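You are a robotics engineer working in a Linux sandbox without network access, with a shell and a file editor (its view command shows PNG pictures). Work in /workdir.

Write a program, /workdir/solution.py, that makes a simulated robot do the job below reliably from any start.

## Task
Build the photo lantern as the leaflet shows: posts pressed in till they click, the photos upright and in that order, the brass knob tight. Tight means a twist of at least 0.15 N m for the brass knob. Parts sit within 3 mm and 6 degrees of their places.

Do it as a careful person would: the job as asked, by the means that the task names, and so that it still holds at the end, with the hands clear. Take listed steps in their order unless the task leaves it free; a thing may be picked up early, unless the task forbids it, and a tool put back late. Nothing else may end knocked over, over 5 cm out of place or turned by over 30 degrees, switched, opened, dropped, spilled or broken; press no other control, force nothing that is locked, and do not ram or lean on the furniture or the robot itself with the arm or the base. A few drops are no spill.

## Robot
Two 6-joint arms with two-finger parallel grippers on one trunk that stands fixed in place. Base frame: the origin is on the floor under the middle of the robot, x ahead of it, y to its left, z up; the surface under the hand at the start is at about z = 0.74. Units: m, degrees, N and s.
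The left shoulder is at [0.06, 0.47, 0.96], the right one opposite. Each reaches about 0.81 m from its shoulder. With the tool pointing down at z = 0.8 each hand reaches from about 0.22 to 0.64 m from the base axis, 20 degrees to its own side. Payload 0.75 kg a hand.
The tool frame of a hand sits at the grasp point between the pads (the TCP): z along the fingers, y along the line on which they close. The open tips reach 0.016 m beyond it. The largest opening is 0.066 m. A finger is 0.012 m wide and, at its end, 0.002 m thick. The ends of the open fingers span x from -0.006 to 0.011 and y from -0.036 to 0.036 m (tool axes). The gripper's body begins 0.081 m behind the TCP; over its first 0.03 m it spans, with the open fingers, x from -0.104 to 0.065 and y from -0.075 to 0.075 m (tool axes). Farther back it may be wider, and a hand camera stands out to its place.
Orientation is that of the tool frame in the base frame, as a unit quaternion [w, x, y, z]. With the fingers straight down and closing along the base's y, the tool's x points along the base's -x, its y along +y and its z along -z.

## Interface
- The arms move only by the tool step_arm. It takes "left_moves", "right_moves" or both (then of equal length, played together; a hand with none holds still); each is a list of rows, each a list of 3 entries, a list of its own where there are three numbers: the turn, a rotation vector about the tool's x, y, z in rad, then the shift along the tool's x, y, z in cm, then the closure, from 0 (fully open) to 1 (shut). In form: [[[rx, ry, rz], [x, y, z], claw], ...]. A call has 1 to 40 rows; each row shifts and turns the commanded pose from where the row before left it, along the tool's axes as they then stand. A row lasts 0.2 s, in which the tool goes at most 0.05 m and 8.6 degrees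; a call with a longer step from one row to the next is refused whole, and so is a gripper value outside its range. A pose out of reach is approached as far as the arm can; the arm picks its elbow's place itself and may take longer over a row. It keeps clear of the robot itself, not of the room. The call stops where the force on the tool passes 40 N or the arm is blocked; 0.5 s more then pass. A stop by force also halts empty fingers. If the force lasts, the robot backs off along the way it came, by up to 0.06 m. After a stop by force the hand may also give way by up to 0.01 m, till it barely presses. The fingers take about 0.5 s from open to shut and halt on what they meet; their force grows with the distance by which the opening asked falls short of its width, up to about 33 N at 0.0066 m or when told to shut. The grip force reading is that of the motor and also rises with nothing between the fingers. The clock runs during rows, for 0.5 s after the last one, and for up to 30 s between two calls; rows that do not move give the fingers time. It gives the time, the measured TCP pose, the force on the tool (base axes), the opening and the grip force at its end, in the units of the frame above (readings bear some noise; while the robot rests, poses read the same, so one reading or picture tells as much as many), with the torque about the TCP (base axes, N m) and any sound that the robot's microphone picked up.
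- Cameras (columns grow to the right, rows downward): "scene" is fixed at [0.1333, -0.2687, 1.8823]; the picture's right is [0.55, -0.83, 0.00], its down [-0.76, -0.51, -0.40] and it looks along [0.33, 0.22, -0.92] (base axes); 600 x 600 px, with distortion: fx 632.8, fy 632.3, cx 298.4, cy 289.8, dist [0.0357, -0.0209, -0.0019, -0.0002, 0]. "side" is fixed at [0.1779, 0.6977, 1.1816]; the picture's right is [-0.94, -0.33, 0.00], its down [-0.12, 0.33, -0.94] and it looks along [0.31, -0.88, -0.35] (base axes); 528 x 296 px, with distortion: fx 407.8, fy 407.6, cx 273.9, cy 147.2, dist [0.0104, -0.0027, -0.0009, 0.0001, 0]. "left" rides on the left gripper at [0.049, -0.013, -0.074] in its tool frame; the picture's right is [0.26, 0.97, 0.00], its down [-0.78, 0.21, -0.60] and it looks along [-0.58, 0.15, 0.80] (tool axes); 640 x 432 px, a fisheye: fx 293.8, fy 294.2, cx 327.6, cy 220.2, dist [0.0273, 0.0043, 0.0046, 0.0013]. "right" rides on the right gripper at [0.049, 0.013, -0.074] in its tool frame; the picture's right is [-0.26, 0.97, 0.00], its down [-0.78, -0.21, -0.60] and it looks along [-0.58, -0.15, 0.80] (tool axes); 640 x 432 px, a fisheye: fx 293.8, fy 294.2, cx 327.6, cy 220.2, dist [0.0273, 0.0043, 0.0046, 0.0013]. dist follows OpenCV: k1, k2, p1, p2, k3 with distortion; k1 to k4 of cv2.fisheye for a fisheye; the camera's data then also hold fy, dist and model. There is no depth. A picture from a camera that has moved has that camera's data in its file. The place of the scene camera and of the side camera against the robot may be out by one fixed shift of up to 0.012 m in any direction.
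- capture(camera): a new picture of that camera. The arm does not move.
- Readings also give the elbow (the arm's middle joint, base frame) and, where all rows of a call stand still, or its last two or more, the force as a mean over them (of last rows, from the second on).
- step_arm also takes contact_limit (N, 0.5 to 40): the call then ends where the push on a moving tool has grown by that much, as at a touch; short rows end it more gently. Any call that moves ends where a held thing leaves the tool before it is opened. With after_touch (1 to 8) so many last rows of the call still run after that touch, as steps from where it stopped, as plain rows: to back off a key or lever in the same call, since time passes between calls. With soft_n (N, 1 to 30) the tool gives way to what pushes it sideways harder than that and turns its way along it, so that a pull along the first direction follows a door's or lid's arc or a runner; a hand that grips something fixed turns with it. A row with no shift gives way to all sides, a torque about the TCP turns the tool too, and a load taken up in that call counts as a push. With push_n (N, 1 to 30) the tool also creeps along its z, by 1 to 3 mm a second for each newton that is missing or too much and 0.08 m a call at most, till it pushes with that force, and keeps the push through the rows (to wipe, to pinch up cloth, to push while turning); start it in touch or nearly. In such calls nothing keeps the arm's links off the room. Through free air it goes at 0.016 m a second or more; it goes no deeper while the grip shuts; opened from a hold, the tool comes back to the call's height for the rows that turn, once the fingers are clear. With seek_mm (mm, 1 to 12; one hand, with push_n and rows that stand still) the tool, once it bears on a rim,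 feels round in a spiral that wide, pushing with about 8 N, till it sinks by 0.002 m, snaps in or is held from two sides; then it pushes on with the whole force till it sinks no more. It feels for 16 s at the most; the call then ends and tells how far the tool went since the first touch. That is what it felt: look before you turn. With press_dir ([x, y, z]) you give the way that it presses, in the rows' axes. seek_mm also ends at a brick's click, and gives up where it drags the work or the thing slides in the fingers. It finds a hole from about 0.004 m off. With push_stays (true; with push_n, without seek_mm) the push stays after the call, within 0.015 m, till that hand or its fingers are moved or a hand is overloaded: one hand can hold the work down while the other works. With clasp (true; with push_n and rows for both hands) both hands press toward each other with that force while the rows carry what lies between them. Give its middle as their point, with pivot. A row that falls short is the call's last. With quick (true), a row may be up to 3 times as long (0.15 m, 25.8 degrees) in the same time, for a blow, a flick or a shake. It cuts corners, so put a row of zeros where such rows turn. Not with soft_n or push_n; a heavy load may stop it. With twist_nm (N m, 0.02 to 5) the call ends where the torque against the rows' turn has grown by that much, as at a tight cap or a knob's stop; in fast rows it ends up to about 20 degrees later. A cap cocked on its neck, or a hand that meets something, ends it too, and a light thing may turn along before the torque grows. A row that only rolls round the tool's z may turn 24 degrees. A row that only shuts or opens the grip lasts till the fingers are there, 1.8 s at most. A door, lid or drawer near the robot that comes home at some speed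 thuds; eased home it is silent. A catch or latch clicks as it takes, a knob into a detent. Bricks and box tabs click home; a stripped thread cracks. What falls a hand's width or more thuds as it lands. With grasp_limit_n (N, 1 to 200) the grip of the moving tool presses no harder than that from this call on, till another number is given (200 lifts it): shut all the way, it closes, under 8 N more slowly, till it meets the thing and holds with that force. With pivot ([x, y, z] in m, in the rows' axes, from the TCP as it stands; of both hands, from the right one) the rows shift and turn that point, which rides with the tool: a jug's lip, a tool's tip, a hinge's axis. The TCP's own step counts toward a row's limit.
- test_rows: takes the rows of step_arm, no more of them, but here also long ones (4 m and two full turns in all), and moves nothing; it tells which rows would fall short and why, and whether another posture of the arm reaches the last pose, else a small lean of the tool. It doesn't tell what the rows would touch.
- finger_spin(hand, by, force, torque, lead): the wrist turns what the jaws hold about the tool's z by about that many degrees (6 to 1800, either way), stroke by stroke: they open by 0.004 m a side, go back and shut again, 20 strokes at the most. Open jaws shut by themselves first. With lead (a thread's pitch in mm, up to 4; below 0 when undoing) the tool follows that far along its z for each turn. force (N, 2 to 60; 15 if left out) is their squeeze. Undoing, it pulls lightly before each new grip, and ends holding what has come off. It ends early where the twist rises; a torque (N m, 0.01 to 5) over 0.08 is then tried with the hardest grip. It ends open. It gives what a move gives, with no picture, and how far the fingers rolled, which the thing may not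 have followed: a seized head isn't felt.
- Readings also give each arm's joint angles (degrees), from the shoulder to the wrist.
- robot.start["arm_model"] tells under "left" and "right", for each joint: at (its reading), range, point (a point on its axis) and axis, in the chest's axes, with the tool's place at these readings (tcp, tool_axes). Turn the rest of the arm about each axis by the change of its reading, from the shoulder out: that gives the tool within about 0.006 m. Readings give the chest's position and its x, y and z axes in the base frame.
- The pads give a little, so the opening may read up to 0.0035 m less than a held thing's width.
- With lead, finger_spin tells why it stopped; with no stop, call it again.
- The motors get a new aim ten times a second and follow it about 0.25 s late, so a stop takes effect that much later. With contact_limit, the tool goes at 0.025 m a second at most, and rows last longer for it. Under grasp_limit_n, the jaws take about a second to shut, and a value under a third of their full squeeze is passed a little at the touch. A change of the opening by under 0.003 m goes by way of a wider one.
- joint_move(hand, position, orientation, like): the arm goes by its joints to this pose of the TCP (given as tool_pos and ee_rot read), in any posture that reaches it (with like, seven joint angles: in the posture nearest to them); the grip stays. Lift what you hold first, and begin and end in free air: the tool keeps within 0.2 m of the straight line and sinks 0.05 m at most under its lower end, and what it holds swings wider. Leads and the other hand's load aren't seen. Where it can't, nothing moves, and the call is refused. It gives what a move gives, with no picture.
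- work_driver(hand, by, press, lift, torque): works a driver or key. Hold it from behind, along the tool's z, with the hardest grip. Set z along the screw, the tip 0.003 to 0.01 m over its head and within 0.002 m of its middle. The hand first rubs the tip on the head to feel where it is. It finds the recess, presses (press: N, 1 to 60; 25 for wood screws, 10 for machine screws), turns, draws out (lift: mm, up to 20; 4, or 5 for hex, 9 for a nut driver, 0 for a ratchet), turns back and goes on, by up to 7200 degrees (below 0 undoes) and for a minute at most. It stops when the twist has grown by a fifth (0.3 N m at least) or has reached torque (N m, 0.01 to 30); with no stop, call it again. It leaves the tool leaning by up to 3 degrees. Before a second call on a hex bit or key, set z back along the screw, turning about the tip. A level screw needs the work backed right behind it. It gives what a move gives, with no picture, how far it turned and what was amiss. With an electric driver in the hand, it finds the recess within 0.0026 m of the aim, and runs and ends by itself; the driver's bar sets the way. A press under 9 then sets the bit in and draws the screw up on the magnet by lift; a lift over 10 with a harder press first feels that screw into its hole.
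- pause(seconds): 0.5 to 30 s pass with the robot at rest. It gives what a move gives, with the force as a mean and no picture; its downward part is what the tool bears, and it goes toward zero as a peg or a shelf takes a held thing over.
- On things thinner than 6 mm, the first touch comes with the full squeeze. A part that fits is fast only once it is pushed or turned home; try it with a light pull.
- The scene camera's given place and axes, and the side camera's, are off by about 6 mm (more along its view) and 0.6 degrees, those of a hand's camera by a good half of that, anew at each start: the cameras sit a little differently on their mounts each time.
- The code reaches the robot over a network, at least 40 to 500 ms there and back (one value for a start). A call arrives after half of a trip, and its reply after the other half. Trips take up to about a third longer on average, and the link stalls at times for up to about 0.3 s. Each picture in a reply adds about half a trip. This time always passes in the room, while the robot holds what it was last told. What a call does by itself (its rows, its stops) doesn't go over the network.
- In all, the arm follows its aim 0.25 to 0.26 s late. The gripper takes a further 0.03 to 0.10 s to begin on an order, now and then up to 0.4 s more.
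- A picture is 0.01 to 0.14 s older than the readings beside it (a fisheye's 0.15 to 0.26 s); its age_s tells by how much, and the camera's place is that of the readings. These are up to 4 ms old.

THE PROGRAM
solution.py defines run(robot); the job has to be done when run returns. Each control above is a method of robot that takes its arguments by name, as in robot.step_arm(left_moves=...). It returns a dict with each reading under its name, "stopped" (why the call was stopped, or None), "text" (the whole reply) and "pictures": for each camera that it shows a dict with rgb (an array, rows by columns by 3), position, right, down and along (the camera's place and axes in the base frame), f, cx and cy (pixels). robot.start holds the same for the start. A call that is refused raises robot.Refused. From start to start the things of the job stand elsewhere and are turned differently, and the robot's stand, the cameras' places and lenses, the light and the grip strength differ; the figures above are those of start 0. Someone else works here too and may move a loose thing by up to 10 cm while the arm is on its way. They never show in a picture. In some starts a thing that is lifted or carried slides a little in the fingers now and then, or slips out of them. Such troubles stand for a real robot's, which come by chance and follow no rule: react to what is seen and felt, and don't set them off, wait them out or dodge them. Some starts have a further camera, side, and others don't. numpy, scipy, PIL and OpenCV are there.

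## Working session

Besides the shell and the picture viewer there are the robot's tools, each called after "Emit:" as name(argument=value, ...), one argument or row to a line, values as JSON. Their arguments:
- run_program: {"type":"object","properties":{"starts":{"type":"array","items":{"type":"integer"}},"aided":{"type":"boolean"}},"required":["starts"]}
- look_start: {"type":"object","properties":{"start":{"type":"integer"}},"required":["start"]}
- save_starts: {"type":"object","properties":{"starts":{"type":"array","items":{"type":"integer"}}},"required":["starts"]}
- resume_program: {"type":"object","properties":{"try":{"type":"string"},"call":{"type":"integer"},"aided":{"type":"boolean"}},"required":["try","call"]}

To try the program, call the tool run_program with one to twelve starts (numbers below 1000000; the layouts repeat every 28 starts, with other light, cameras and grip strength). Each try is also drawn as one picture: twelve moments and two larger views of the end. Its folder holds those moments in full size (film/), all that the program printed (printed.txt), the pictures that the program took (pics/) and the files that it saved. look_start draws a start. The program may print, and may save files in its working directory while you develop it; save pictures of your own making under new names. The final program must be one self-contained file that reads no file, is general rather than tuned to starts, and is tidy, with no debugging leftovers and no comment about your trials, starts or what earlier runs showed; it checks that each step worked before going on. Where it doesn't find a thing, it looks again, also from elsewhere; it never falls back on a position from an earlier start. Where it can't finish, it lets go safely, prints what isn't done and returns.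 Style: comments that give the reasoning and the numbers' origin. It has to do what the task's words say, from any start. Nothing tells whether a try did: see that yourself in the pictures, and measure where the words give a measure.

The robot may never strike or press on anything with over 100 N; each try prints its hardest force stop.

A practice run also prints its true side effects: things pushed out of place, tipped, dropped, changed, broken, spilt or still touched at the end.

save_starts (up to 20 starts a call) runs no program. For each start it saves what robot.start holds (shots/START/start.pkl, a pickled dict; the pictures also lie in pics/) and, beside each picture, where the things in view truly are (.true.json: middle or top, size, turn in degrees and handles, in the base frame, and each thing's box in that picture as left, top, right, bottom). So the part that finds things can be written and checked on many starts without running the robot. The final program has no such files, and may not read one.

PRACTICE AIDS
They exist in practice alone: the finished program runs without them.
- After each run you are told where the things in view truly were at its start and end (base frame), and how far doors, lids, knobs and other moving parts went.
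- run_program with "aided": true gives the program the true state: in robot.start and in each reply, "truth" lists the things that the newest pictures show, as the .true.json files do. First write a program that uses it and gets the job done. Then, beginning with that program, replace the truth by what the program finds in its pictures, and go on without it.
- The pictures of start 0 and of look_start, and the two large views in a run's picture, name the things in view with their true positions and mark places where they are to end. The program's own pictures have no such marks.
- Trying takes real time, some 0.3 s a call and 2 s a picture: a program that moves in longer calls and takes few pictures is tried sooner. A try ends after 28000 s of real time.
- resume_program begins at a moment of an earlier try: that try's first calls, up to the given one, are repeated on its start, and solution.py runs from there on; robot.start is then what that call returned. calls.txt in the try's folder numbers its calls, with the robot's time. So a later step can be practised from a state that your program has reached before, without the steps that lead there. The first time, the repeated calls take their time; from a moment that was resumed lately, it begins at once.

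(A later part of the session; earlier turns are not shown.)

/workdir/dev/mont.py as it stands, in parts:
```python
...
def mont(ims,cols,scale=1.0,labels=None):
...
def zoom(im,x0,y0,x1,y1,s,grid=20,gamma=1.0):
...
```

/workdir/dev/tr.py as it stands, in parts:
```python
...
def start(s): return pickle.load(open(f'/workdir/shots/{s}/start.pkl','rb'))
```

```bash
cd /workdir; mkdir -p src; cat > src/10_geometry.py <<'E'
import itertools

import cv2
import numpy as np
from scipy.spatial import ConvexHull, cKDTree
from scipy.spatial.transform import Rotation

MM = 1e-3
DEG = np.pi / 180
X, Y, Z = np.eye(3)


# ---------------------------------------------------------------------------
# Rigid motions. Poses are 4 x 4 matrices; a small change of a pose is six
# numbers: a shift and a turn about the pose's own origin, in the outer axes.
# ---------------------------------------------------------------------------

def turn(vector):
    """The rotation matrix of a rotation vector."""
    return cv2.Rodrigues(np.asarray(vector, float))[0]


def turn_vector(matrix):
    return Rotation.from_matrix(matrix).as_rotvec()


def pose(place=(0, 0, 0), axes=np.eye(3)):
    out = np.eye(4)
    out[:3, :3], out[:3, 3] = axes, place
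    return out


def upright(x, y, z, yaw=0.0):
    return pose((x, y, z), turn(yaw * Z))


def inverse(a):
    return pose(-a[:3, :3].T @ a[:3, 3], a[:3, :3].T)


def carry(a, points):
    return points @ a[:3, :3].T + a[:3, 3]


def nudged(a, change):
    return pose(a[:3, 3] + change[:3], turn(change[3:]) @ a[:3, :3])


def shifted(a, shift):
    return pose(a[:3, 3] + shift, a[:3, :3])


def gap(a, b):
    """The change that takes pose b to pose a."""
    return np.r_[a[:3, 3] - b[:3, 3], turn_vector(a[:3, :3] @ b[:3, :3].T)]


def yaw_of(a):
    return np.arctan2(a[1, 0] - a[0, 1], a[0, 0] + a[1, 1])


def tilt_of(a):
    return np.arccos(np.clip(a[2, 2], -1, 1))


def wrap(angle, period=2 * np.pi):
    return (angle + period / 2) % period - period / 2


def norm(v):
    return np.linalg.norm(v, axis=-1)


def spread(mm, degrees):
    """A pose covariance from standard deviations (one number, or one an axis)."""
    return np.diag(np.r_[np.ones(3) * mm * MM, np.ones(3) * degrees * DEG] ** 2)


def both(axes):
    """Turns the shift and the turn of a change into other axes."""
    return np.kron(np.eye(2), axes)
E
cat > src/20_shape.py <<'E'


# ---------------------------------------------------------------------------
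# Shapes: the edges that a thing shows in a picture, and convex solids that
# hide edges and that the hands have to keep clear of. Built in millimetres.
# ---------------------------------------------------------------------------

STEP, LINE, HOLE = 0, 1, 2  # any change of colour; a pale printed line; a rim that is dark inside


class Solid:
    def __init__(self, corners):
        self.corners = np.asarray(corners, float)
        self.planes = np.unique(ConvexHull(self.corners).equations.round(6), axis=0)
        self.middle = (self.corners.min(0) + self.corners.max(0)) / 2
        self.radius = norm(self.corners - self.middle).max()

    def hides(self, eye, points, margin):
        """Which of the lines of sight from eye to points pass through the solid, grown by margin."""
        outside = self.planes[:, :3] @ eye + self.planes[:, 3] - margin
        rate = (points - eye) @ self.planes[:, :3].T + 1e-12
        cross = -outside / rate
        enter = np.where(rate < 0, cross, 0).max(1)
        leave = np.where(rate > 0, cross, 1).min(1)
        return np.maximum(enter, 0) < np.minimum(leave, 1)

    def clearance(self, points):
        """Distance to the farthest face plane: never more than the true distance."""
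        return (points @ self.planes[:, :3].T + self.planes[:, 3]).max(-1)


def square(half, z, x=0.0, y=0.0, half_y=None):
    a, b = half, half if half_y is None else half_y
    return [(x - a, y - b, z), (x + a, y - b, z), (x + a, y + b, z), (x - a, y + b, z)]


def ring(radius, z, x=0.0, y=0.0, sides=24):
    a = np.arange(sides) * 2 * np.pi / sides
    return list(np.c_[x + radius * np.cos(a), y + radius * np.sin(a), np.full(sides, z)])


class Shape:
    def __init__(self):
        # A row of edges: point (3), direction (3), length stood for, kind, number of the edge.
        self.edges = np.zeros((0, 9))
        self.cones = []
        self.solids = []

    def _edge(self, points, directions, length, kind):
        number = self.edges[-1, 8] + 1 if len(self.edges) else 0
        rest = np.tile([length * MM, kind, number], (len(points), 1))
        self.edges = np.r_[self.edges, np.c_[points * MM, directions, rest]]

    def line(self, a, b, kind=STEP, pitch=1.0):
        a, b = np.array(a, float), np.array(b, float)
        length = norm(b - a)
        n = max(2, round(length / pitch))
        share = (np.arange(n)[:, None] + 0.5) / n
        self._edge(a + share * (b - a), np.tile((b - a) / length, (n, 1)), length / n, kind)

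    def loop(self, corners, kind=STEP, pitch=1.0):
        for a, b in zip(corners, corners[1:] + corners[:1]):
            self.line(a, b, kind, pitch)

    def circle(self, radius, z, x=0.0, y=0.0, kind=STEP):
        n = max(16, round(2 * np.pi * radius))
        points = np.array(ring(radius, z, x, y, n))
        self._edge(points, np.cross(Z, points - (x, y, z)) / radius, 2 * np.pi * radius / n, kind)

    def solid(self, corners):
        self.solids.append(Solid(np.array(corners) * MM))

    def block(self, foot, top, pitch=1.0):
        """A solid between two outlines, with all its edges."""
        self.loop(foot, pitch=pitch)
        self.loop(top, pitch=pitch)
        for a, b in zip(foot, top):
            self.line(a, b, pitch=pitch)
        self.solid(foot + top)

    def cone(self, r0, z0, r1, z1):
        """A round piece on the z axis. Its outline depends on where it is seen from."""
        self.cones.append((np.eye(4), r0 * MM, z0 * MM, r1 * MM, z1 * MM))
        self.solid(ring(r0, z0) + ring(r1, z1))

    def joined(self, other, at, edges=True):
        """This shape with another one fixed to it."""
        out = Shape()
        out.edges, out.cones = self.edges, self.cones
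        out.solids = self.solids + [Solid(carry(at, s.corners)) for s in other.solids]
        if edges:
            rows = other.edges.copy()
            rows[:, :3], rows[:, 3:6] = carry(at, rows[:, :3]), rows[:, 3:6] @ at[:3, :3].T
            rows[:, 8] += self.edges[-1, 8] + 1 if len(self.edges) else 0
            out.edges = np.r_[self.edges, rows]
            out.cones = self.cones + [(at @ c[0], *c[1:]) for c in other.cones]
        return out

    def seen_from(self, eye):
        """All edge rows, with the outlines of the round pieces for this eye."""
        rows = [self.edges]
        for at, r0, z0, r1, z1 in self.cones:
            x, y, z = carry(inverse(at), eye)
            ratio = (r0 + (r1 - r0) * (z - z0) / (z1 - z0)) / (np.hypot(x, y) + 1e-9)
            for side in (-1, 1) if abs(ratio) < 1 else ():
                angle = np.arctan2(y, x) + side * np.arccos(ratio)
                out = np.array([np.cos(angle), np.sin(angle), 0])
                a, b = carry(at, r0 * out + z0 * Z), carry(at, r1 * out + z1 * Z)
                n = max(1, round(norm(b - a) / MM))
                rest = np.r_[(b - a) / norm(b - a), norm(b - a) / n, STEP, 5000 + side]
                rows.append(np.c_[a + (np.arange(n)[:, None] + 0.5) / n * (b - a), np.tile(rest, (n, 1))])
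        return np.concatenate(rows)


class Thing:
    """A shape at a pose, with the covariance of that pose."""

    def __init__(self, name, shape, at, cov=None, margin=-0.3 * MM):
        self.name, self.shape, self.pose, self.cov = name, shape, at, cov
        self.margin = margin  # below zero, so that a solid doesn't hide the edges on its own skin
E
cat > src/40_vision.py <<'E'


# ---------------------------------------------------------------------------
# Fitting shapes to the edges in a picture
# ---------------------------------------------------------------------------

BINS = 12         # directions that edges are sorted into for the coarse search
SPACING = 4.0     # px between the points at which an edge is measured
EDGE_NOISE = 1.5  # px; several times the scatter of one point, as neighbours err together


class View:
    """One picture. The camera sits at anchor @ mount; fits move the anchor."""

    def __init__(self, picture, anchor, mount=np.eye(4)):
        self.rgb = np.asarray(picture["rgb"])
        self.fisheye = picture.get("model") == "fisheye"
        self.focal = np.array([picture["f"], picture.get("fy", picture["f"])])
        self.centre = np.array([picture["cx"], picture["cy"]]) + PIXEL_SHIFT
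        self.dist = np.r_[picture.get("dist", []), np.zeros(5)]
        self.anchor, self.mount = anchor, mount
        self.image = cv2.GaussianBlur(self.rgb.astype(np.float32), (0, 0), 0.7)
        self._maps = {}

    @property
    def camera(self):
        return self.anchor @ self.mount

    def project(self, points):
        x, y, z = np.moveaxis(carry(inverse(self.camera), points), -1, 0)
        k = self.dist
        if self.fisheye:
            r = np.hypot(x, y) + 1e-12
            angle = np.minimum(np.arctan2(r, z), 1.6)
            s = angle ** 2
            scale = angle * (1 + s * (k[0] + s * (k[1] + s * (k[2] + s * k[3])))) / r
            u, v = x * scale, y * scale
        else:
            x, y = np.clip(x / np.maximum(z, 1e-3), -1.2, 1.2), np.clip(y / np.maximum(z, 1e-3), -1.2, 1.2)
            s = x * x + y * y
            scale = 1 + s * (k[0] + s * (k[1] + s * k[4]))
            u = x * scale + 2 * k[2] * x * y + k[3] * (s + 2 * x * x)
            v = y * scale + k[2] * (s + 2 * y * y) + 2 * k[3] * x * y
        return np.stack([u, v], -1) * self.focal + self.centre

    def inside(self, pixels, border=4):
        size = np.array(self.rgb.shape[1::-1])
        ok = ((pixels > border) & (pixels < size - 1 - border)).all(-1)
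        if self.fisheye:  # the lens draws a disc of 1.14 focal lengths
            ok &= norm(pixels - self.centre) < 1.14 * self.focal[0] - 2 * border
        return ok

    def sample(self, image, pixels):
        pixels = pixels.astype(np.float32)
        return cv2.remap(image, pixels[..., 0], pixels[..., 1], cv2.INTER_LINEAR, borderMode=cv2.BORDER_REPLICATE)

    def hidden(self, points, things):
        eye = self.camera[:3, 3]
        rays = (points - eye) / norm(points - eye)[:, None]
        out = np.zeros(len(points), bool)
        for thing in things:
            back = inverse(thing.pose)
            for solid in thing.shape.solids:
                to = carry(thing.pose, solid.middle) - eye
                near = np.flatnonzero(~out & (to @ to - (rays @ to) ** 2 < (solid.radius + 3 * abs(thing.margin)) ** 2))
                if len(near):
                    out[near] = solid.hides(carry(back, eye), carry(back, points[near]), thing.margin)
        return out

    def marks(self, things, others=(), spacing=SPACING):
        """Points on the edges that the things show, evenly spaced in the picture."""
        eye = self.camera[:3, 3]
        rows = []
        for number, thing in enumerate(things):
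            own = thing.shape.seen_from(carry(inverse(thing.pose), eye))
            rows.append(np.c_[carry(thing.pose, own[:, :3]), own[:, 3:6] @ thing.pose[:3, :3].T,
                              own[:, 6:8], own[:, 8] + 10000 * number, np.full(len(own), number)])
        rows = np.concatenate(rows)
        rows = rows[self.inside(self.project(rows[:, :3]))]
        rows = rows[~self.hidden(rows[:, :3], [*things, *others])]
        pixels = self.project(rows[:, :3])
        along = self.project(rows[:, :3] + 1e-5 * rows[:, 3:6]) - pixels
        length = norm(along) * rows[:, 6] / 1e-5
        across = along[:, ::-1] * (1, -1) / (norm(along)[:, None] + 1e-12)
        keep = np.flatnonzero(np.diff(np.floor(np.cumsum(np.r_[0, length]) / spacing)))
        weight = np.ones(len(keep))
        if len(rows) > 12 and len(keep):
            # Two edges that run side by side within the blur can't be told apart.
            distance, other = cKDTree(pixels).query(pixels[keep], 12)
            parallel = abs(np.einsum("ij,ikj->ik", across[keep], across[other])) > 0.8
            weight[((distance < 2.6) & parallel & (rows[other, 8] != rows[keep, 8:9])).any(1)] = 0.2
        return Marks(rows[keep, :3], pixels[keep], across[keep], rows[keep, 7].astype(int),
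                     rows[keep, 9].astype(int), weight)

    def motion(self, marks, origin):
        """How the marks' pixels move with a change of pose about origin: n x 2 x 6."""
        shift = np.stack([self.project(marks.points + 1e-5 * axis) - marks.pixels for axis in np.eye(3)], -1) / 1e-5
        return np.concatenate([shift, np.cross((marks.points - origin)[:, None], shift)], -1)

    def peaks(self, marks, reach):
        """Where edges cross each mark's normal (px) and how clear each is (0 to 1)."""
        steps = np.arange(-reach - 4, reach + 5.0)
        middle = marks.pixels[:, None] + steps[:, None] * marks.across[:, None]
        along = (marks.across[:, ::-1] * (1, -1))[:, None]
        profile = np.mean([self.sample(self.image, middle + t * along) for t in (-2, -1, 0, 1, 2)], 0)
        slope = (profile[:, 4:-2] - profile[:, 2:-4]) / 2
        grey_slope = slope.mean(-1)
        response = np.sqrt(grey_slope ** 2 + 3 * slope.var(-1))  # colour counts more: shadows have none
        clear = response ** 2 / (response ** 2 + 3.0 * response + 2.0 ** 2)
        clear[(marks.kind == HOLE)[:, None] & (grey_slope > 0)] = 0
        lines = marks.kind == LINE
        grey = profile[lines].mean(-1)
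        before, after = grey[:, 3:-3] - grey[:, :-6], grey[:, 3:-3] - grey[:, 6:]
        height = np.maximum(np.minimum(before, after), 0)
        response[lines], clear[lines] = before + after, height ** 2 / (height ** 2 + 3.5 ** 2)
        a, b, c = response[:, :-2], response[:, 1:-1], response[:, 2:]
        top = (b > a) & (b >= c)
        fine = np.where(top, (a - c) / np.minimum(2 * (a - 2 * b + c), -1e-6), 0)
        return steps[4:-4] + fine, np.where(top, clear[:, 1:-1], 0)

    def edge_maps(self, blur):
        """For each direction, how near a step (first BINS maps) or a pale line (the others) is."""
        if not self._maps:
            self._maps[0] = self._thin_edges()
        if blur not in self._maps:
            near = [cv2.GaussianBlur(m, (0, 0), blur) * (2.5 * blur) for m in self._maps[0]]
            self._maps[blur] = np.minimum(near, 1).astype(np.float16)
        return self._maps[blur]

    def _thin_edges(self):
        dx, dy = (cv2.Sobel(self.image, -1, *order, scale=1 / 8) for order in ((1, 0), (0, 1)))
        grey = self.image.mean(-1)
        grid = np.stack(np.meshgrid(np.arange(grey.shape[1]), np.arange(grey.shape[0])), -1).astype(np.float32)
        u, v = np.meshgrid(np.arange(-7, 8), np.arange(-7, 8))
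        steps, lines, thin_steps, thin_lines = [], [], [], []
        for angle in np.arange(BINS) * np.pi / BINS:
            c, s = np.float32(np.cos(angle)), np.float32(np.sin(angle))

            def smear(image, length):
                kernel = np.exp(-(u * c + v * s) ** 2 / 0.5 - (v * c - u * s) ** 2 / (2 * length ** 2))
                return cv2.filter2D(image, -1, (kernel / kernel.sum()).astype(np.float32))

            def beside(image, distance):
                return np.maximum(*(self.sample(image, grid + np.array([c, s]) * d) for d in (distance, -distance)))

            slope = smear(dx * c + dy * s, 1.5)
            step = np.sqrt(slope.mean(-1) ** 2 + 3 * slope.var(-1))
            long = smear(grey, 3.5)
            line = np.maximum(long - beside(long, 3), 0)
            steps.append(step)
            lines.append(line)
            thin_steps.append((step >= beside(step, 1)) * step ** 2 / (step ** 2 + 3.0 * step + 3.0 ** 2))
            thin_lines.append((line >= beside(line, 1)) * line ** 2 / (line ** 2 + 3.0 ** 2))
        # An edge counts only in the directions that lie within about 20 degrees of its own.
        return np.concatenate([np.array(thin_steps) * (np.array(steps) > 0.9 * np.max(steps, 0)),
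                               np.array(thin_lines) * (np.array(lines) > 0.6 * np.max(lines, 0))])

    def search(self, marks, origin, cov, count=6, budget=12000):
        """The changes of pose, within cov, that best lay the marks on edges."""
        if len(marks.points) < 8:
            return [np.zeros(6)]
        marks = marks.some(np.linspace(0, len(marks.points) - 1, min(len(marks.points), 300)).astype(int))
        root = np.linalg.cholesky(cov + 1e-14 * np.eye(6))
        motion = self.motion(marks, origin)
        # Try the directions that move the picture most, in steps of equally many pixels.
        _, size, ways = np.linalg.svd((motion @ root).reshape(-1, 6) / np.sqrt(len(motion)), full_matrices=False)
        step = 3.0
        while np.prod(2 * np.floor(3 * size / step) + 1) > 2 * budget:
            step *= 1.1
        ranges = [np.arange(-n, n + 1) * step / (s + 1e-9) for s, n in zip(size, np.floor(3 * size / step))]
        sigmas = np.stack(np.meshgrid(*ranges), -1).reshape(-1, 6)
        sigmas = sigmas[norm(sigmas) < 3.3]
        changes = sigmas @ ways @ root.T
        maps = self.edge_maps(2 if step < 5 else 3)
        layer = np.round(np.arctan2(marks.across[:, 1], marks.across[:, 0]) * BINS / np.pi).astype(int) % BINS
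        layer += BINS * (marks.kind == LINE)
        score = []
        for part in np.array_split(changes, len(changes) // 2000 + 1):
            u, v = (np.clip(marks.pixels[:, i] + 0.5 + part @ motion[:, i].T, 0, maps.shape[2 - i] - 1).astype(int)
                    for i in (0, 1))
            score.append(maps[layer, v, u].astype(np.float32) @ marks.weight / marks.weight.sum())
        score = np.concatenate(score) * (1 - 0.01 * norm(sigmas) ** 2)
        best = []
        while len(best) < count and score.max() > 0:
            top = score.argmax()
            best.append(changes[top])
            score[norm((sigmas - sigmas[top]) * size) < 1.8 * step] = 0
        return best or [np.zeros(6)]

    def fit(self, things, priors, others=(), reaches=(8, 3)):
        """Moves the things in priors (or this view, if it is a key) until the edges match.

        priors maps each to its expected pose and that pose's covariance. Returns
        a Fit: the covariances afterwards and how well each thing's edges were met.
        """
        keys = list(priors)
        stiffness = np.zeros((6 * len(keys),) * 2)
        for i, key in enumerate(keys):
            stiffness[6 * i:6 * i + 6, 6 * i:6 * i + 6] = np.linalg.inv(priors[key][1] + 1e-12 * np.eye(6))
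        total, met, marks = stiffness, np.zeros(0), None
        for reach in reaches:
            marks = self.marks(things, others)
            met = np.zeros(len(marks.points))
            if len(marks.points) < 4:
                break
            places, clear = self.peaks(marks, reach)
            now = [key.anchor if key is self else key.pose for key in keys]
            strayed = np.concatenate([gap(at, priors[key][0]) for key, at in zip(keys, now)])
            columns = []
            for key, at in zip(keys, now):
                moved = -np.ones(len(met)) if key is self else marks.owner == things.index(key)
                columns.append(np.einsum("i,ij,ijk->ik", moved, marks.across, self.motion(marks, at[:3, 3])))
            jacobian = np.concatenate(columns, 1)
            change = np.zeros(len(strayed))
            # Each mark is drawn to the edges near it, in a window that narrows step by step.
            for window in np.r_[np.geomspace(0.6 * reach, 0.8, 10), 0.8, 0.8]:
                pull = clear * np.exp(-0.5 * ((places - (jacobian @ change)[:, None]) / window) ** 2)
                met = pull.sum(1)
                aim = (pull * places).sum(1) / (met + 1e-9)
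                weight = marks.weight * met / (met + 0.3) / (EDGE_NOISE * max(1, window / 1.5)) ** 2
                total = jacobian.T @ (weight[:, None] * jacobian) + stiffness
                change = np.linalg.solve(total, jacobian.T @ (weight * aim) - stiffness @ strayed)
            for i, (key, at) in enumerate(zip(keys, now)):
                setattr(key, "anchor" if key is self else "pose", nudged(at, change[6 * i:6 * i + 6]))
        cov = np.linalg.inv(total)
        return Fit({key: cov[6 * i:6 * i + 6, 6 * i:6 * i + 6] for i, key in enumerate(keys)},
                   {thing: marks.weight[marks.owner == i].sum() for i, thing in enumerate(things)},
                   {thing: (marks.weight * met)[marks.owner == i].sum() for i, thing in enumerate(things)})


class Marks:
    def __init__(self, points, pixels, across, kind, owner, weight):
        self.points, self.pixels, self.across = points, pixels, across
        self.kind, self.owner, self.weight = kind, owner, weight

    def some(self, which):
        return Marks(*(value[which] for value in vars(self).values()))


class Fit:
    def __init__(self, cov, shown, met):
        self.cov, self.shown, self.met = cov, shown, met

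    def share(self, *things):
        """How much of the things' edges (of all, if none is named) lies on edges of the picture."""
        things = things or self.shown
        return sum(self.met[t] for t in things) / (sum(self.shown[t] for t in things) + 4)
E
python3 - <<'E'
import sys; sys.path.insert(0,'dev')
import pickle,cv2; from mont import *
log,shots=pickle.load(open('runs/005_start35/rec.pkl','rb'))
log,s0=pickle.load(open('runs/003_start0/rec.pkl','rb'))
def z(sh,i,x,y,r=45,g=1): return zoom(sh[i][1]['rgb'][...,::-1],x-r,y-r,x+r,y+r,200/r,0,g)
ims=[z(shots,16,325,190),z(s0,16,315,150),z(shots,42,315,230,40,.6),z(shots,29,310,305,50,.6),z(shots,18,310,160,40,.7),z(shots,32,322,130,40),z(s0,9,316,135,40),z(shots,39,587,80,30),z(shots,13,300,165,65),z(shots,13,305,325,65),z(shots,13,100,180,100),z(shots,42,55,60,40)]
cv2.imwrite('tmp/a.png',mont(ims,4))
E
```

```text
(no output)
```

View /workdir/tmp/a.png

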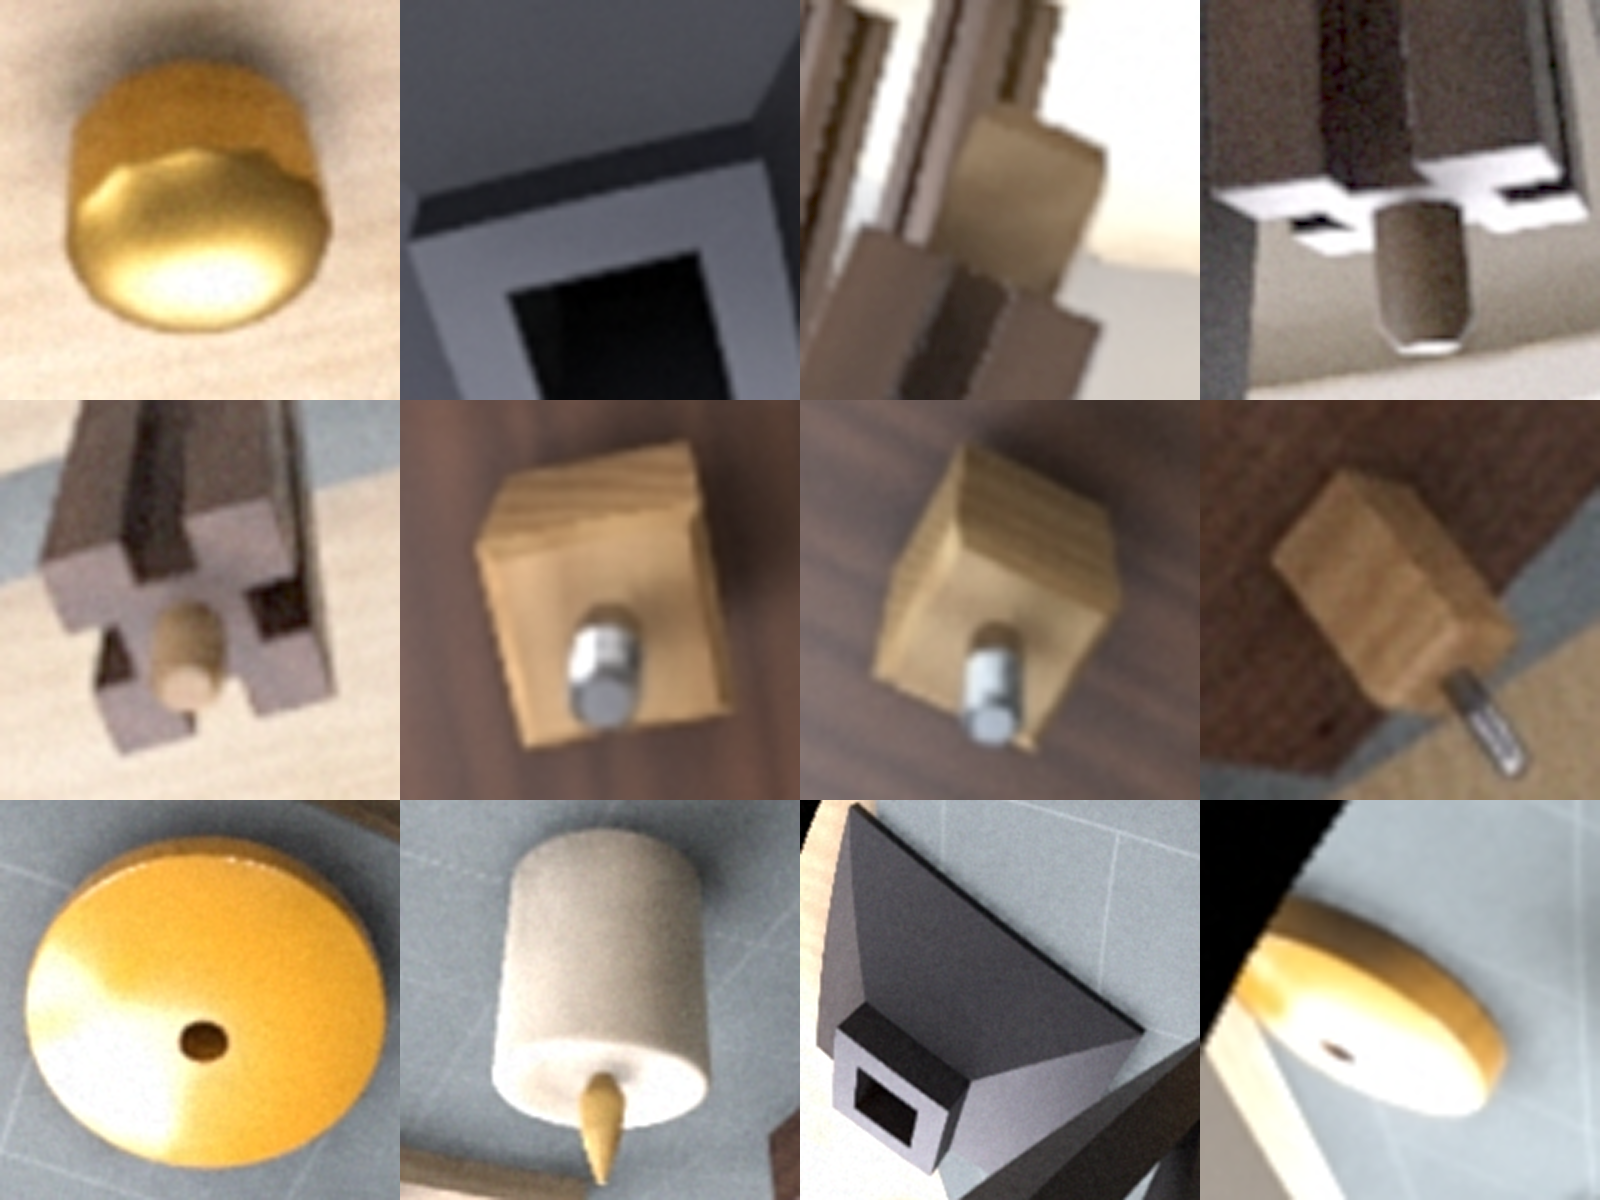

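```bash
cd /workdir; cat > dev/parts_p.py <<'E'
P=dict(fnx=10.,ffx=0.,fz=16.,fzf=15.5,kx=20.5,ky=6.2,kz=-38.5,ox=21.5,oy=22.5,ty=1.5,ex=-20.,ey=7.,wx=-15.5,wy=7.,wz=-55.,wtx=2.,wtz=2.,wkx=12.,wkz=-43.,
 bh=60.,bz=30.,sx=45.,sh=6.3,rr=21.3,rd=5.,
 ph=10.,gw=2.75,gd=5.,pz=100.,pr=3.,pt=111.,pc=108.,prt=2.,th=6.,tl=13.,
 dh=60.,dz=10.,hx=45.,hr=4.,kh=10.,kzz=40.,kc=9.,kt=42.,sr=2.6,st=62.,
 rh=52.,rz=2.,ch=18.,cz=22.,ct=34.,ih=10.8,
 cr=25.,crz=7.,chr=3.3,chz=12.,vr=20.,vz=45.,nr=12.7,nz=13.,
 rkx=135.,rky=-215.,rkw=17.,rkl=112.,rkz=14.,stw=11.,stl=46.,stz=12.,s1=20.,s2=135.,y1=150.,y2=275.,pw=39.,ptk=2.,pih=29.,pi0=12.,pi1=88.,mx=175.,my=350.,px=0.,py=0.)
def finger(P,s):
    g=type('G',(),P);m=Shape()
    def q(x,y,z): return (x,s*y,z)
    def face(x,z): return q(x,g.ky*(g.fz-z)/(g.fz-g.kz),z)
    m.line(q(g.fnx,0,g.fz),q(g.ffx,0,g.fzf));m.line(q(g.fnx,0,g.fz),q(g.kx,g.ky,g.kz));m.line(q(g.fnx,g.ty,g.fz),q(g.ox,g.oy,-37));m.line(q(g.ffx,0,g.fzf),q(g.ex,g.ey,-53))
    m.line(face(g.wtx,g.wtz),q(g.wx,g.wy,g.wz));m.line(face(g.wtx,g.wtz),face(g.wkx,g.wkz))
    m.solid([q(g.fnx,0,g.fz),q(g.ffx,0,g.fzf),q(g.fnx,g.ty,g.fz),q(g.ffx,g.ty,g.fzf),q(g.kx,g.ky,g.kz),q(g.ox,g.oy,-37),q(g.ex,g.ey,-53),q(g.ex,26,-53),q(-22,8,-60),q(20,8,-60),q(20,28,-60)])
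    m.solid([q(x,y,z) for x,z in ((20,-38),(26,-42),(28.5,-47),(27.5,-53),(21,-59)) for y in (7,22.5-(z+38)*.25)])
    m.solid([q(x,y,z) for x in (-20,21) for z in (-57,-85) for y in (7.5,28)])
    return m
def base(P):
    g=type('G',(),P);m=Shape();m.block(square(g.bh,0),square(g.bh,g.bz))
    for x,y,_ in square(g.sx,0): m.loop(square(g.sh,g.bz,x,y),HOLE)
    m.circle(g.rr,g.bz);return m
def post(P):
    g=type('G',(),P);m=Shape()
    out=[]
    for k in range(4):
        R=turn(Z*k*np.pi/2)
        out+=[R@v for v in ((g.ph,-g.gw,0),(g.ph-g.gd,-g.gw,0),(g.ph-g.gd,g.gw,0),(g.ph,g.gw,0),(g.ph,g.ph,0))]
        m.solid([R@(x,y,z) for x in (g.gw,g.ph) for y in (g.gw,g.ph) for z in (0,g.pz)])
    m.solid(square(g.ph-g.gd,0)+square(g.ph-g.gd,g.pz))
    m.loop(out);m.loop([v+Z*g.pz for v in out])
    for i,v in enumerate(out):
        if i%5 not in (1,2): m.line(v,v+Z*g.pz)
    m.cone(g.pr,g.pz,g.pr,g.pc);m.cone(g.pr,g.pc,g.prt,g.pt);m.circle(g.prt,g.pt)
    m.block(square(g.th,-g.tl+.5),square(g.th,0))
    return m
def deck(P):
    g=type('G',(),P);m=Shape();m.block(square(g.dh,0),square(g.dh,g.dz))
    for x,y,_ in square(g.hx,0): m.circle(g.hr,g.dz,x,y,HOLE)
    m.block(square(g.kh,g.dz),square(g.kh,g.kzz));m.solid(square(g.kh,g.kzz)+square(g.kc,g.kt));m.loop(square(g.kc,g.kt))
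    m.cone(g.sr,g.kt,g.sr,g.st);m.circle(g.sr,g.st);return m
def roof(P):
    g=type('G',(),P);m=Shape();m.block(square(g.rh,0),square(g.rh,g.rz));m.block(square(g.ch,g.cz),square(g.ch,g.ct))
    for a,b in zip(square(g.rh,g.rz),square(g.ch,g.cz)): m.line(a,b)
    m.solid(square(g.rh,g.rz)+square(g.ch,g.cz));m.loop(square(g.ih,g.ct),HOLE);return m
def cowl(P):
    g=type('G',(),P);m=Shape();m.circle(g.cr,0);m.circle(g.cr,g.crz);m.cone(g.cr,0,g.cr,g.crz);m.cone(g.cr,g.crz,g.chr,g.chz);m.circle(g.chr,g.chz,kind=HOLE);return m
def votive(P):
    g=type('G',(),P);m=Shape();m.circle(g.vr,0);m.circle(g.vr,g.vz);m.cone(g.vr,0,g.vr,g.vz);m.cone(2,47,3.8,53);m.cone(3.8,53,.8,66);return m
def knob(P):
    g=type('G',(),P);m=Shape();m.circle(g.nr,0);m.circle(g.nr,g.nz);m.cone(g.nr,0,g.nr,g.nz);m.cone(g.nr,g.nz,9,18);m.cone(9,18,3,21);return m
def photo(P):
    g=type('G',(),P);m=Shape();m.block(square(g.ptk,0,half_y=g.pw),square(g.ptk,100,half_y=g.pw))
    m.loop([(-g.ptk,-g.pih,g.pi0),(-g.ptk,g.pih,g.pi0),(-g.ptk,g.pih,g.pi1),(-g.ptk,-g.pih,g.pi1)]);return m
def board(P):
    g=type('G',(),P);m=Shape();m.loop(square(g.mx,0,half_y=g.my),pitch=2)
    for x in range(-150,151,50): m.line((x,-325,0),(x,325,0),LINE,2)
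    for y in range(-325,326,50): m.line((-150,y,0),(150,y,0),LINE,2)
    m.block(square(g.rkw,0,g.rkx,g.rky,g.rkl),square(g.rkw,g.rkz,g.rkx,g.rky,g.rkl))
    for x in (g.s1,g.s2):
        for y in (g.y1,g.y2): m.block(square(g.stw,0,x,y,g.stl),square(g.stw,g.stz,x,y,g.stl))
    return m
E
cat > dev/v0.py <<'E'
import pickle,sys,time
from mont import *; from tr import *
PIXEL_SHIFT=np.zeros(2)
for f in ('src/10_geometry.py','src/20_shape.py','src/40_vision.py','dev/parts_p.py'): exec(compile(open('/workdir/'+f).read(),f,'exec'))
np.set_printoptions(precision=2,suppress=True,linewidth=200)
def mountof(h):
    s=1 if h=='right' else -1
    R=np.array([[-0.2562*s,0.9666,0],[-0.7758,-0.2056*s,-0.5965],[-0.5766,-0.153*s,0.8026]]).T
    return pose((.0486,.013*s,-.0742),Rotation.from_matrix(R).as_matrix())
def toolof(o,h): return pose(o[h+'_tool_pos'],Rotation.from_quat(np.roll(o[h+'_ee_rot'],-1)).as_matrix())
def draw(v,things,others=(),s=2,gamma=.8):
    im=cv2.resize((255*(v.rgb[...,::-1]/255.)**gamma).astype(np.uint8),None,fx=s,fy=s,interpolation=cv2.INTER_CUBIC)
    m=v.marks(things,others)
    for p,w in zip(m.pixels,m.weight): cv2.circle(im,tuple(np.round(((p+.5)*s-.5)*16).astype(int)),12,(0,0,255) if w>.5 else (0,255,255),-1,cv2.LINE_AA,4)
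    return im
E
cat > dev/calf.py <<'E'
from v0 import *
import v0
obs=[]
for s in range(40):
    d=start(s)
    for h in ('left','right'): obs.append([View(d['pictures'][h],np.eye(4),mountof(h)),d[h+'_width'],h])
log,shots=pickle.load(open('runs/005_start35/rec.pkl','rb'))
def fingers(P,w): return [Thing('f',finger(P,s),pose((0,s*w/2,0))) for s in (-1,1)]
cov=spread(3,.3)
def locate(v,th):
    best=None
    for ch in v.search(v.marks(th),np.zeros(3),spread(3.5,.01),4):
        v.anchor=nudged(np.eye(4),-ch);f=v.fit(th,{v:(np.eye(4),cov)},reaches=(8,4))
        if best is None or f.share()>best[0]: best=f.share(),v.anchor
    v.anchor=best[1];v._maps={};return best[0]
t=time.time()
for v,w,h in obs: locate(v,fingers(P,w))
print(time.time()-t)
names='fnx ffx fz fzf kx ky ox oy ty ex ey wx wy wtx wtz wkx'.split()
for it in range(8):
    A=np.eye(len(names))*.2;b=np.zeros(len(names));sh=[];offs=[]
    F=[fingers(P,.066)]+[fingers({**P,n:P[n]+.01},.066) for n in names]
    E0=[np.concatenate([carry(t.pose,t.shape.edges[:,:3]) for t in f]) for f in F];tree=cKDTree(E0[0])
    D=np.stack([(e-E0[0])/.01 if e.shape==E0[0].shape else 0*E0[0] for e in E0[1:]],-1);rs=[]
    for v,w,h in obs:
        f=v.fit(F[0],{v:(np.eye(4),cov)},reaches=(6,));sh.append(f.share());offs.append(gap(v.anchor,np.eye(4)))
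        m=v.marks(F[0]);pl,cl=v.peaks(m,6);win=max(1,3-it*.5);pull=cl*np.exp(-.5*(pl/win)**2);aim=(pull*pl).sum(1)/(pull.sum(1)+1e-9);W=m.weight*pull.sum(1)/(pull.sum(1)+.3)/2
        M=np.einsum('ij,ijk->ik',m.across,v.motion(m,v.anchor[:3,3]));Jp=np.einsum('ij,ijk->ik',M[:,:3],D[tree.query(m.points)[1]]);Jc=-M
        K=np.linalg.inv(cov);Hc=np.linalg.inv(Jc.T@(W[:,None]*Jc)+K);B=Jp.T@(W[:,None]*Jc)
        A+=Jp.T@(W[:,None]*Jp)-B@Hc@B.T;b+=Jp.T@(W*aim)-B@Hc@(Jc.T@(W*aim)-K@offs[-1]);rs.append(np.sqrt((W*aim**2).sum()/W.sum()))
    d=np.linalg.solve(A,b)
    for n,x in zip(names,d): P[n]+=x
    offs=np.array(offs)/[MM,MM,MM,DEG,DEG,DEG]
    print(np.mean(sh).round(2),np.min(sh).round(2),np.mean(rs).round(2),offs.mean(0),offs.std(0))
print({n:round(float(P[n]),2) for n in names}); print(offs[0::2].mean(0),offs[1::2].mean(0),abs(offs).max(0))
cv2.imwrite('tmp/a.png',mont([draw(obs[i][0],fingers(P,.066),s=1.4) for i in (70,71,np.argmin(sh),np.argmax(rs))],2))
E
python3 dev/calf.py
```

```text
65.12346291542053
0.37 0.33 1.47 [ 0.65  0.09  1.34  0.35 -0.3  -0.03] [2.9  2.09 4.28 0.3  0.18 0.3 ]
0.47 0.4 1.16 [ 0.81  0.46 -1.87  0.13  0.    0.  ] [2.81 2.13 3.89 0.49 0.15 0.26]
0.59 0.42 0.8 [ 0.17  0.46 -0.58 -0.06  0.02 -0.07] [2.67 2.17 3.41 0.31 0.15 0.18]
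0.64 0.48 0.63 [-0.61  0.51 -0.01 -0.09 -0.12 -0.05] [2.69 2.13 3.59 0.23 0.15 0.19]
0.66 0.42 0.39 [-0.09  0.5   0.39 -0.11 -0.01 -0.07] [2.78 2.13 3.77 0.24 0.17 0.2 ]
0.69 0.46 0.22 [ 0.    0.51 -0.04 -0.09  0.01 -0.05] [2.79 2.12 3.8  0.18 0.17 0.2 ]
0.69 0.46 0.23 [-0.01  0.51 -0.01 -0.09  0.   -0.05] [2.79 2.12 3.8  0.17 0.17 0.2 ]
0.69 0.46 0.23 [-0.01  0.51  0.01 -0.09  0.   -0.05] [2.79 2.12 3.8  0.17 0.17 0.2 ]
{'fnx': 8.96, 'ffx': -1.09, 'fz': 16.17, 'fzf': 16.19, 'kx': 19.19, 'ky': 6.1, 'ox': 19.59, 'oy': 24.47, 'ty': 1.54, 'ex': -25.26, 'ey': 6.49, 'wx': -16.08, 'wy': 6.76, 'wtx': 3.58, 'wtz': 1.88, 'wkx': 12.3}
[-0.1   0.94  0.21 -0.06  0.04 -0.1 ] [ 0.09  0.08 -0.19 -0.11 -0.04 -0.01] [6.87 5.97 8.05 0.49 0.48 0.8 ]
```

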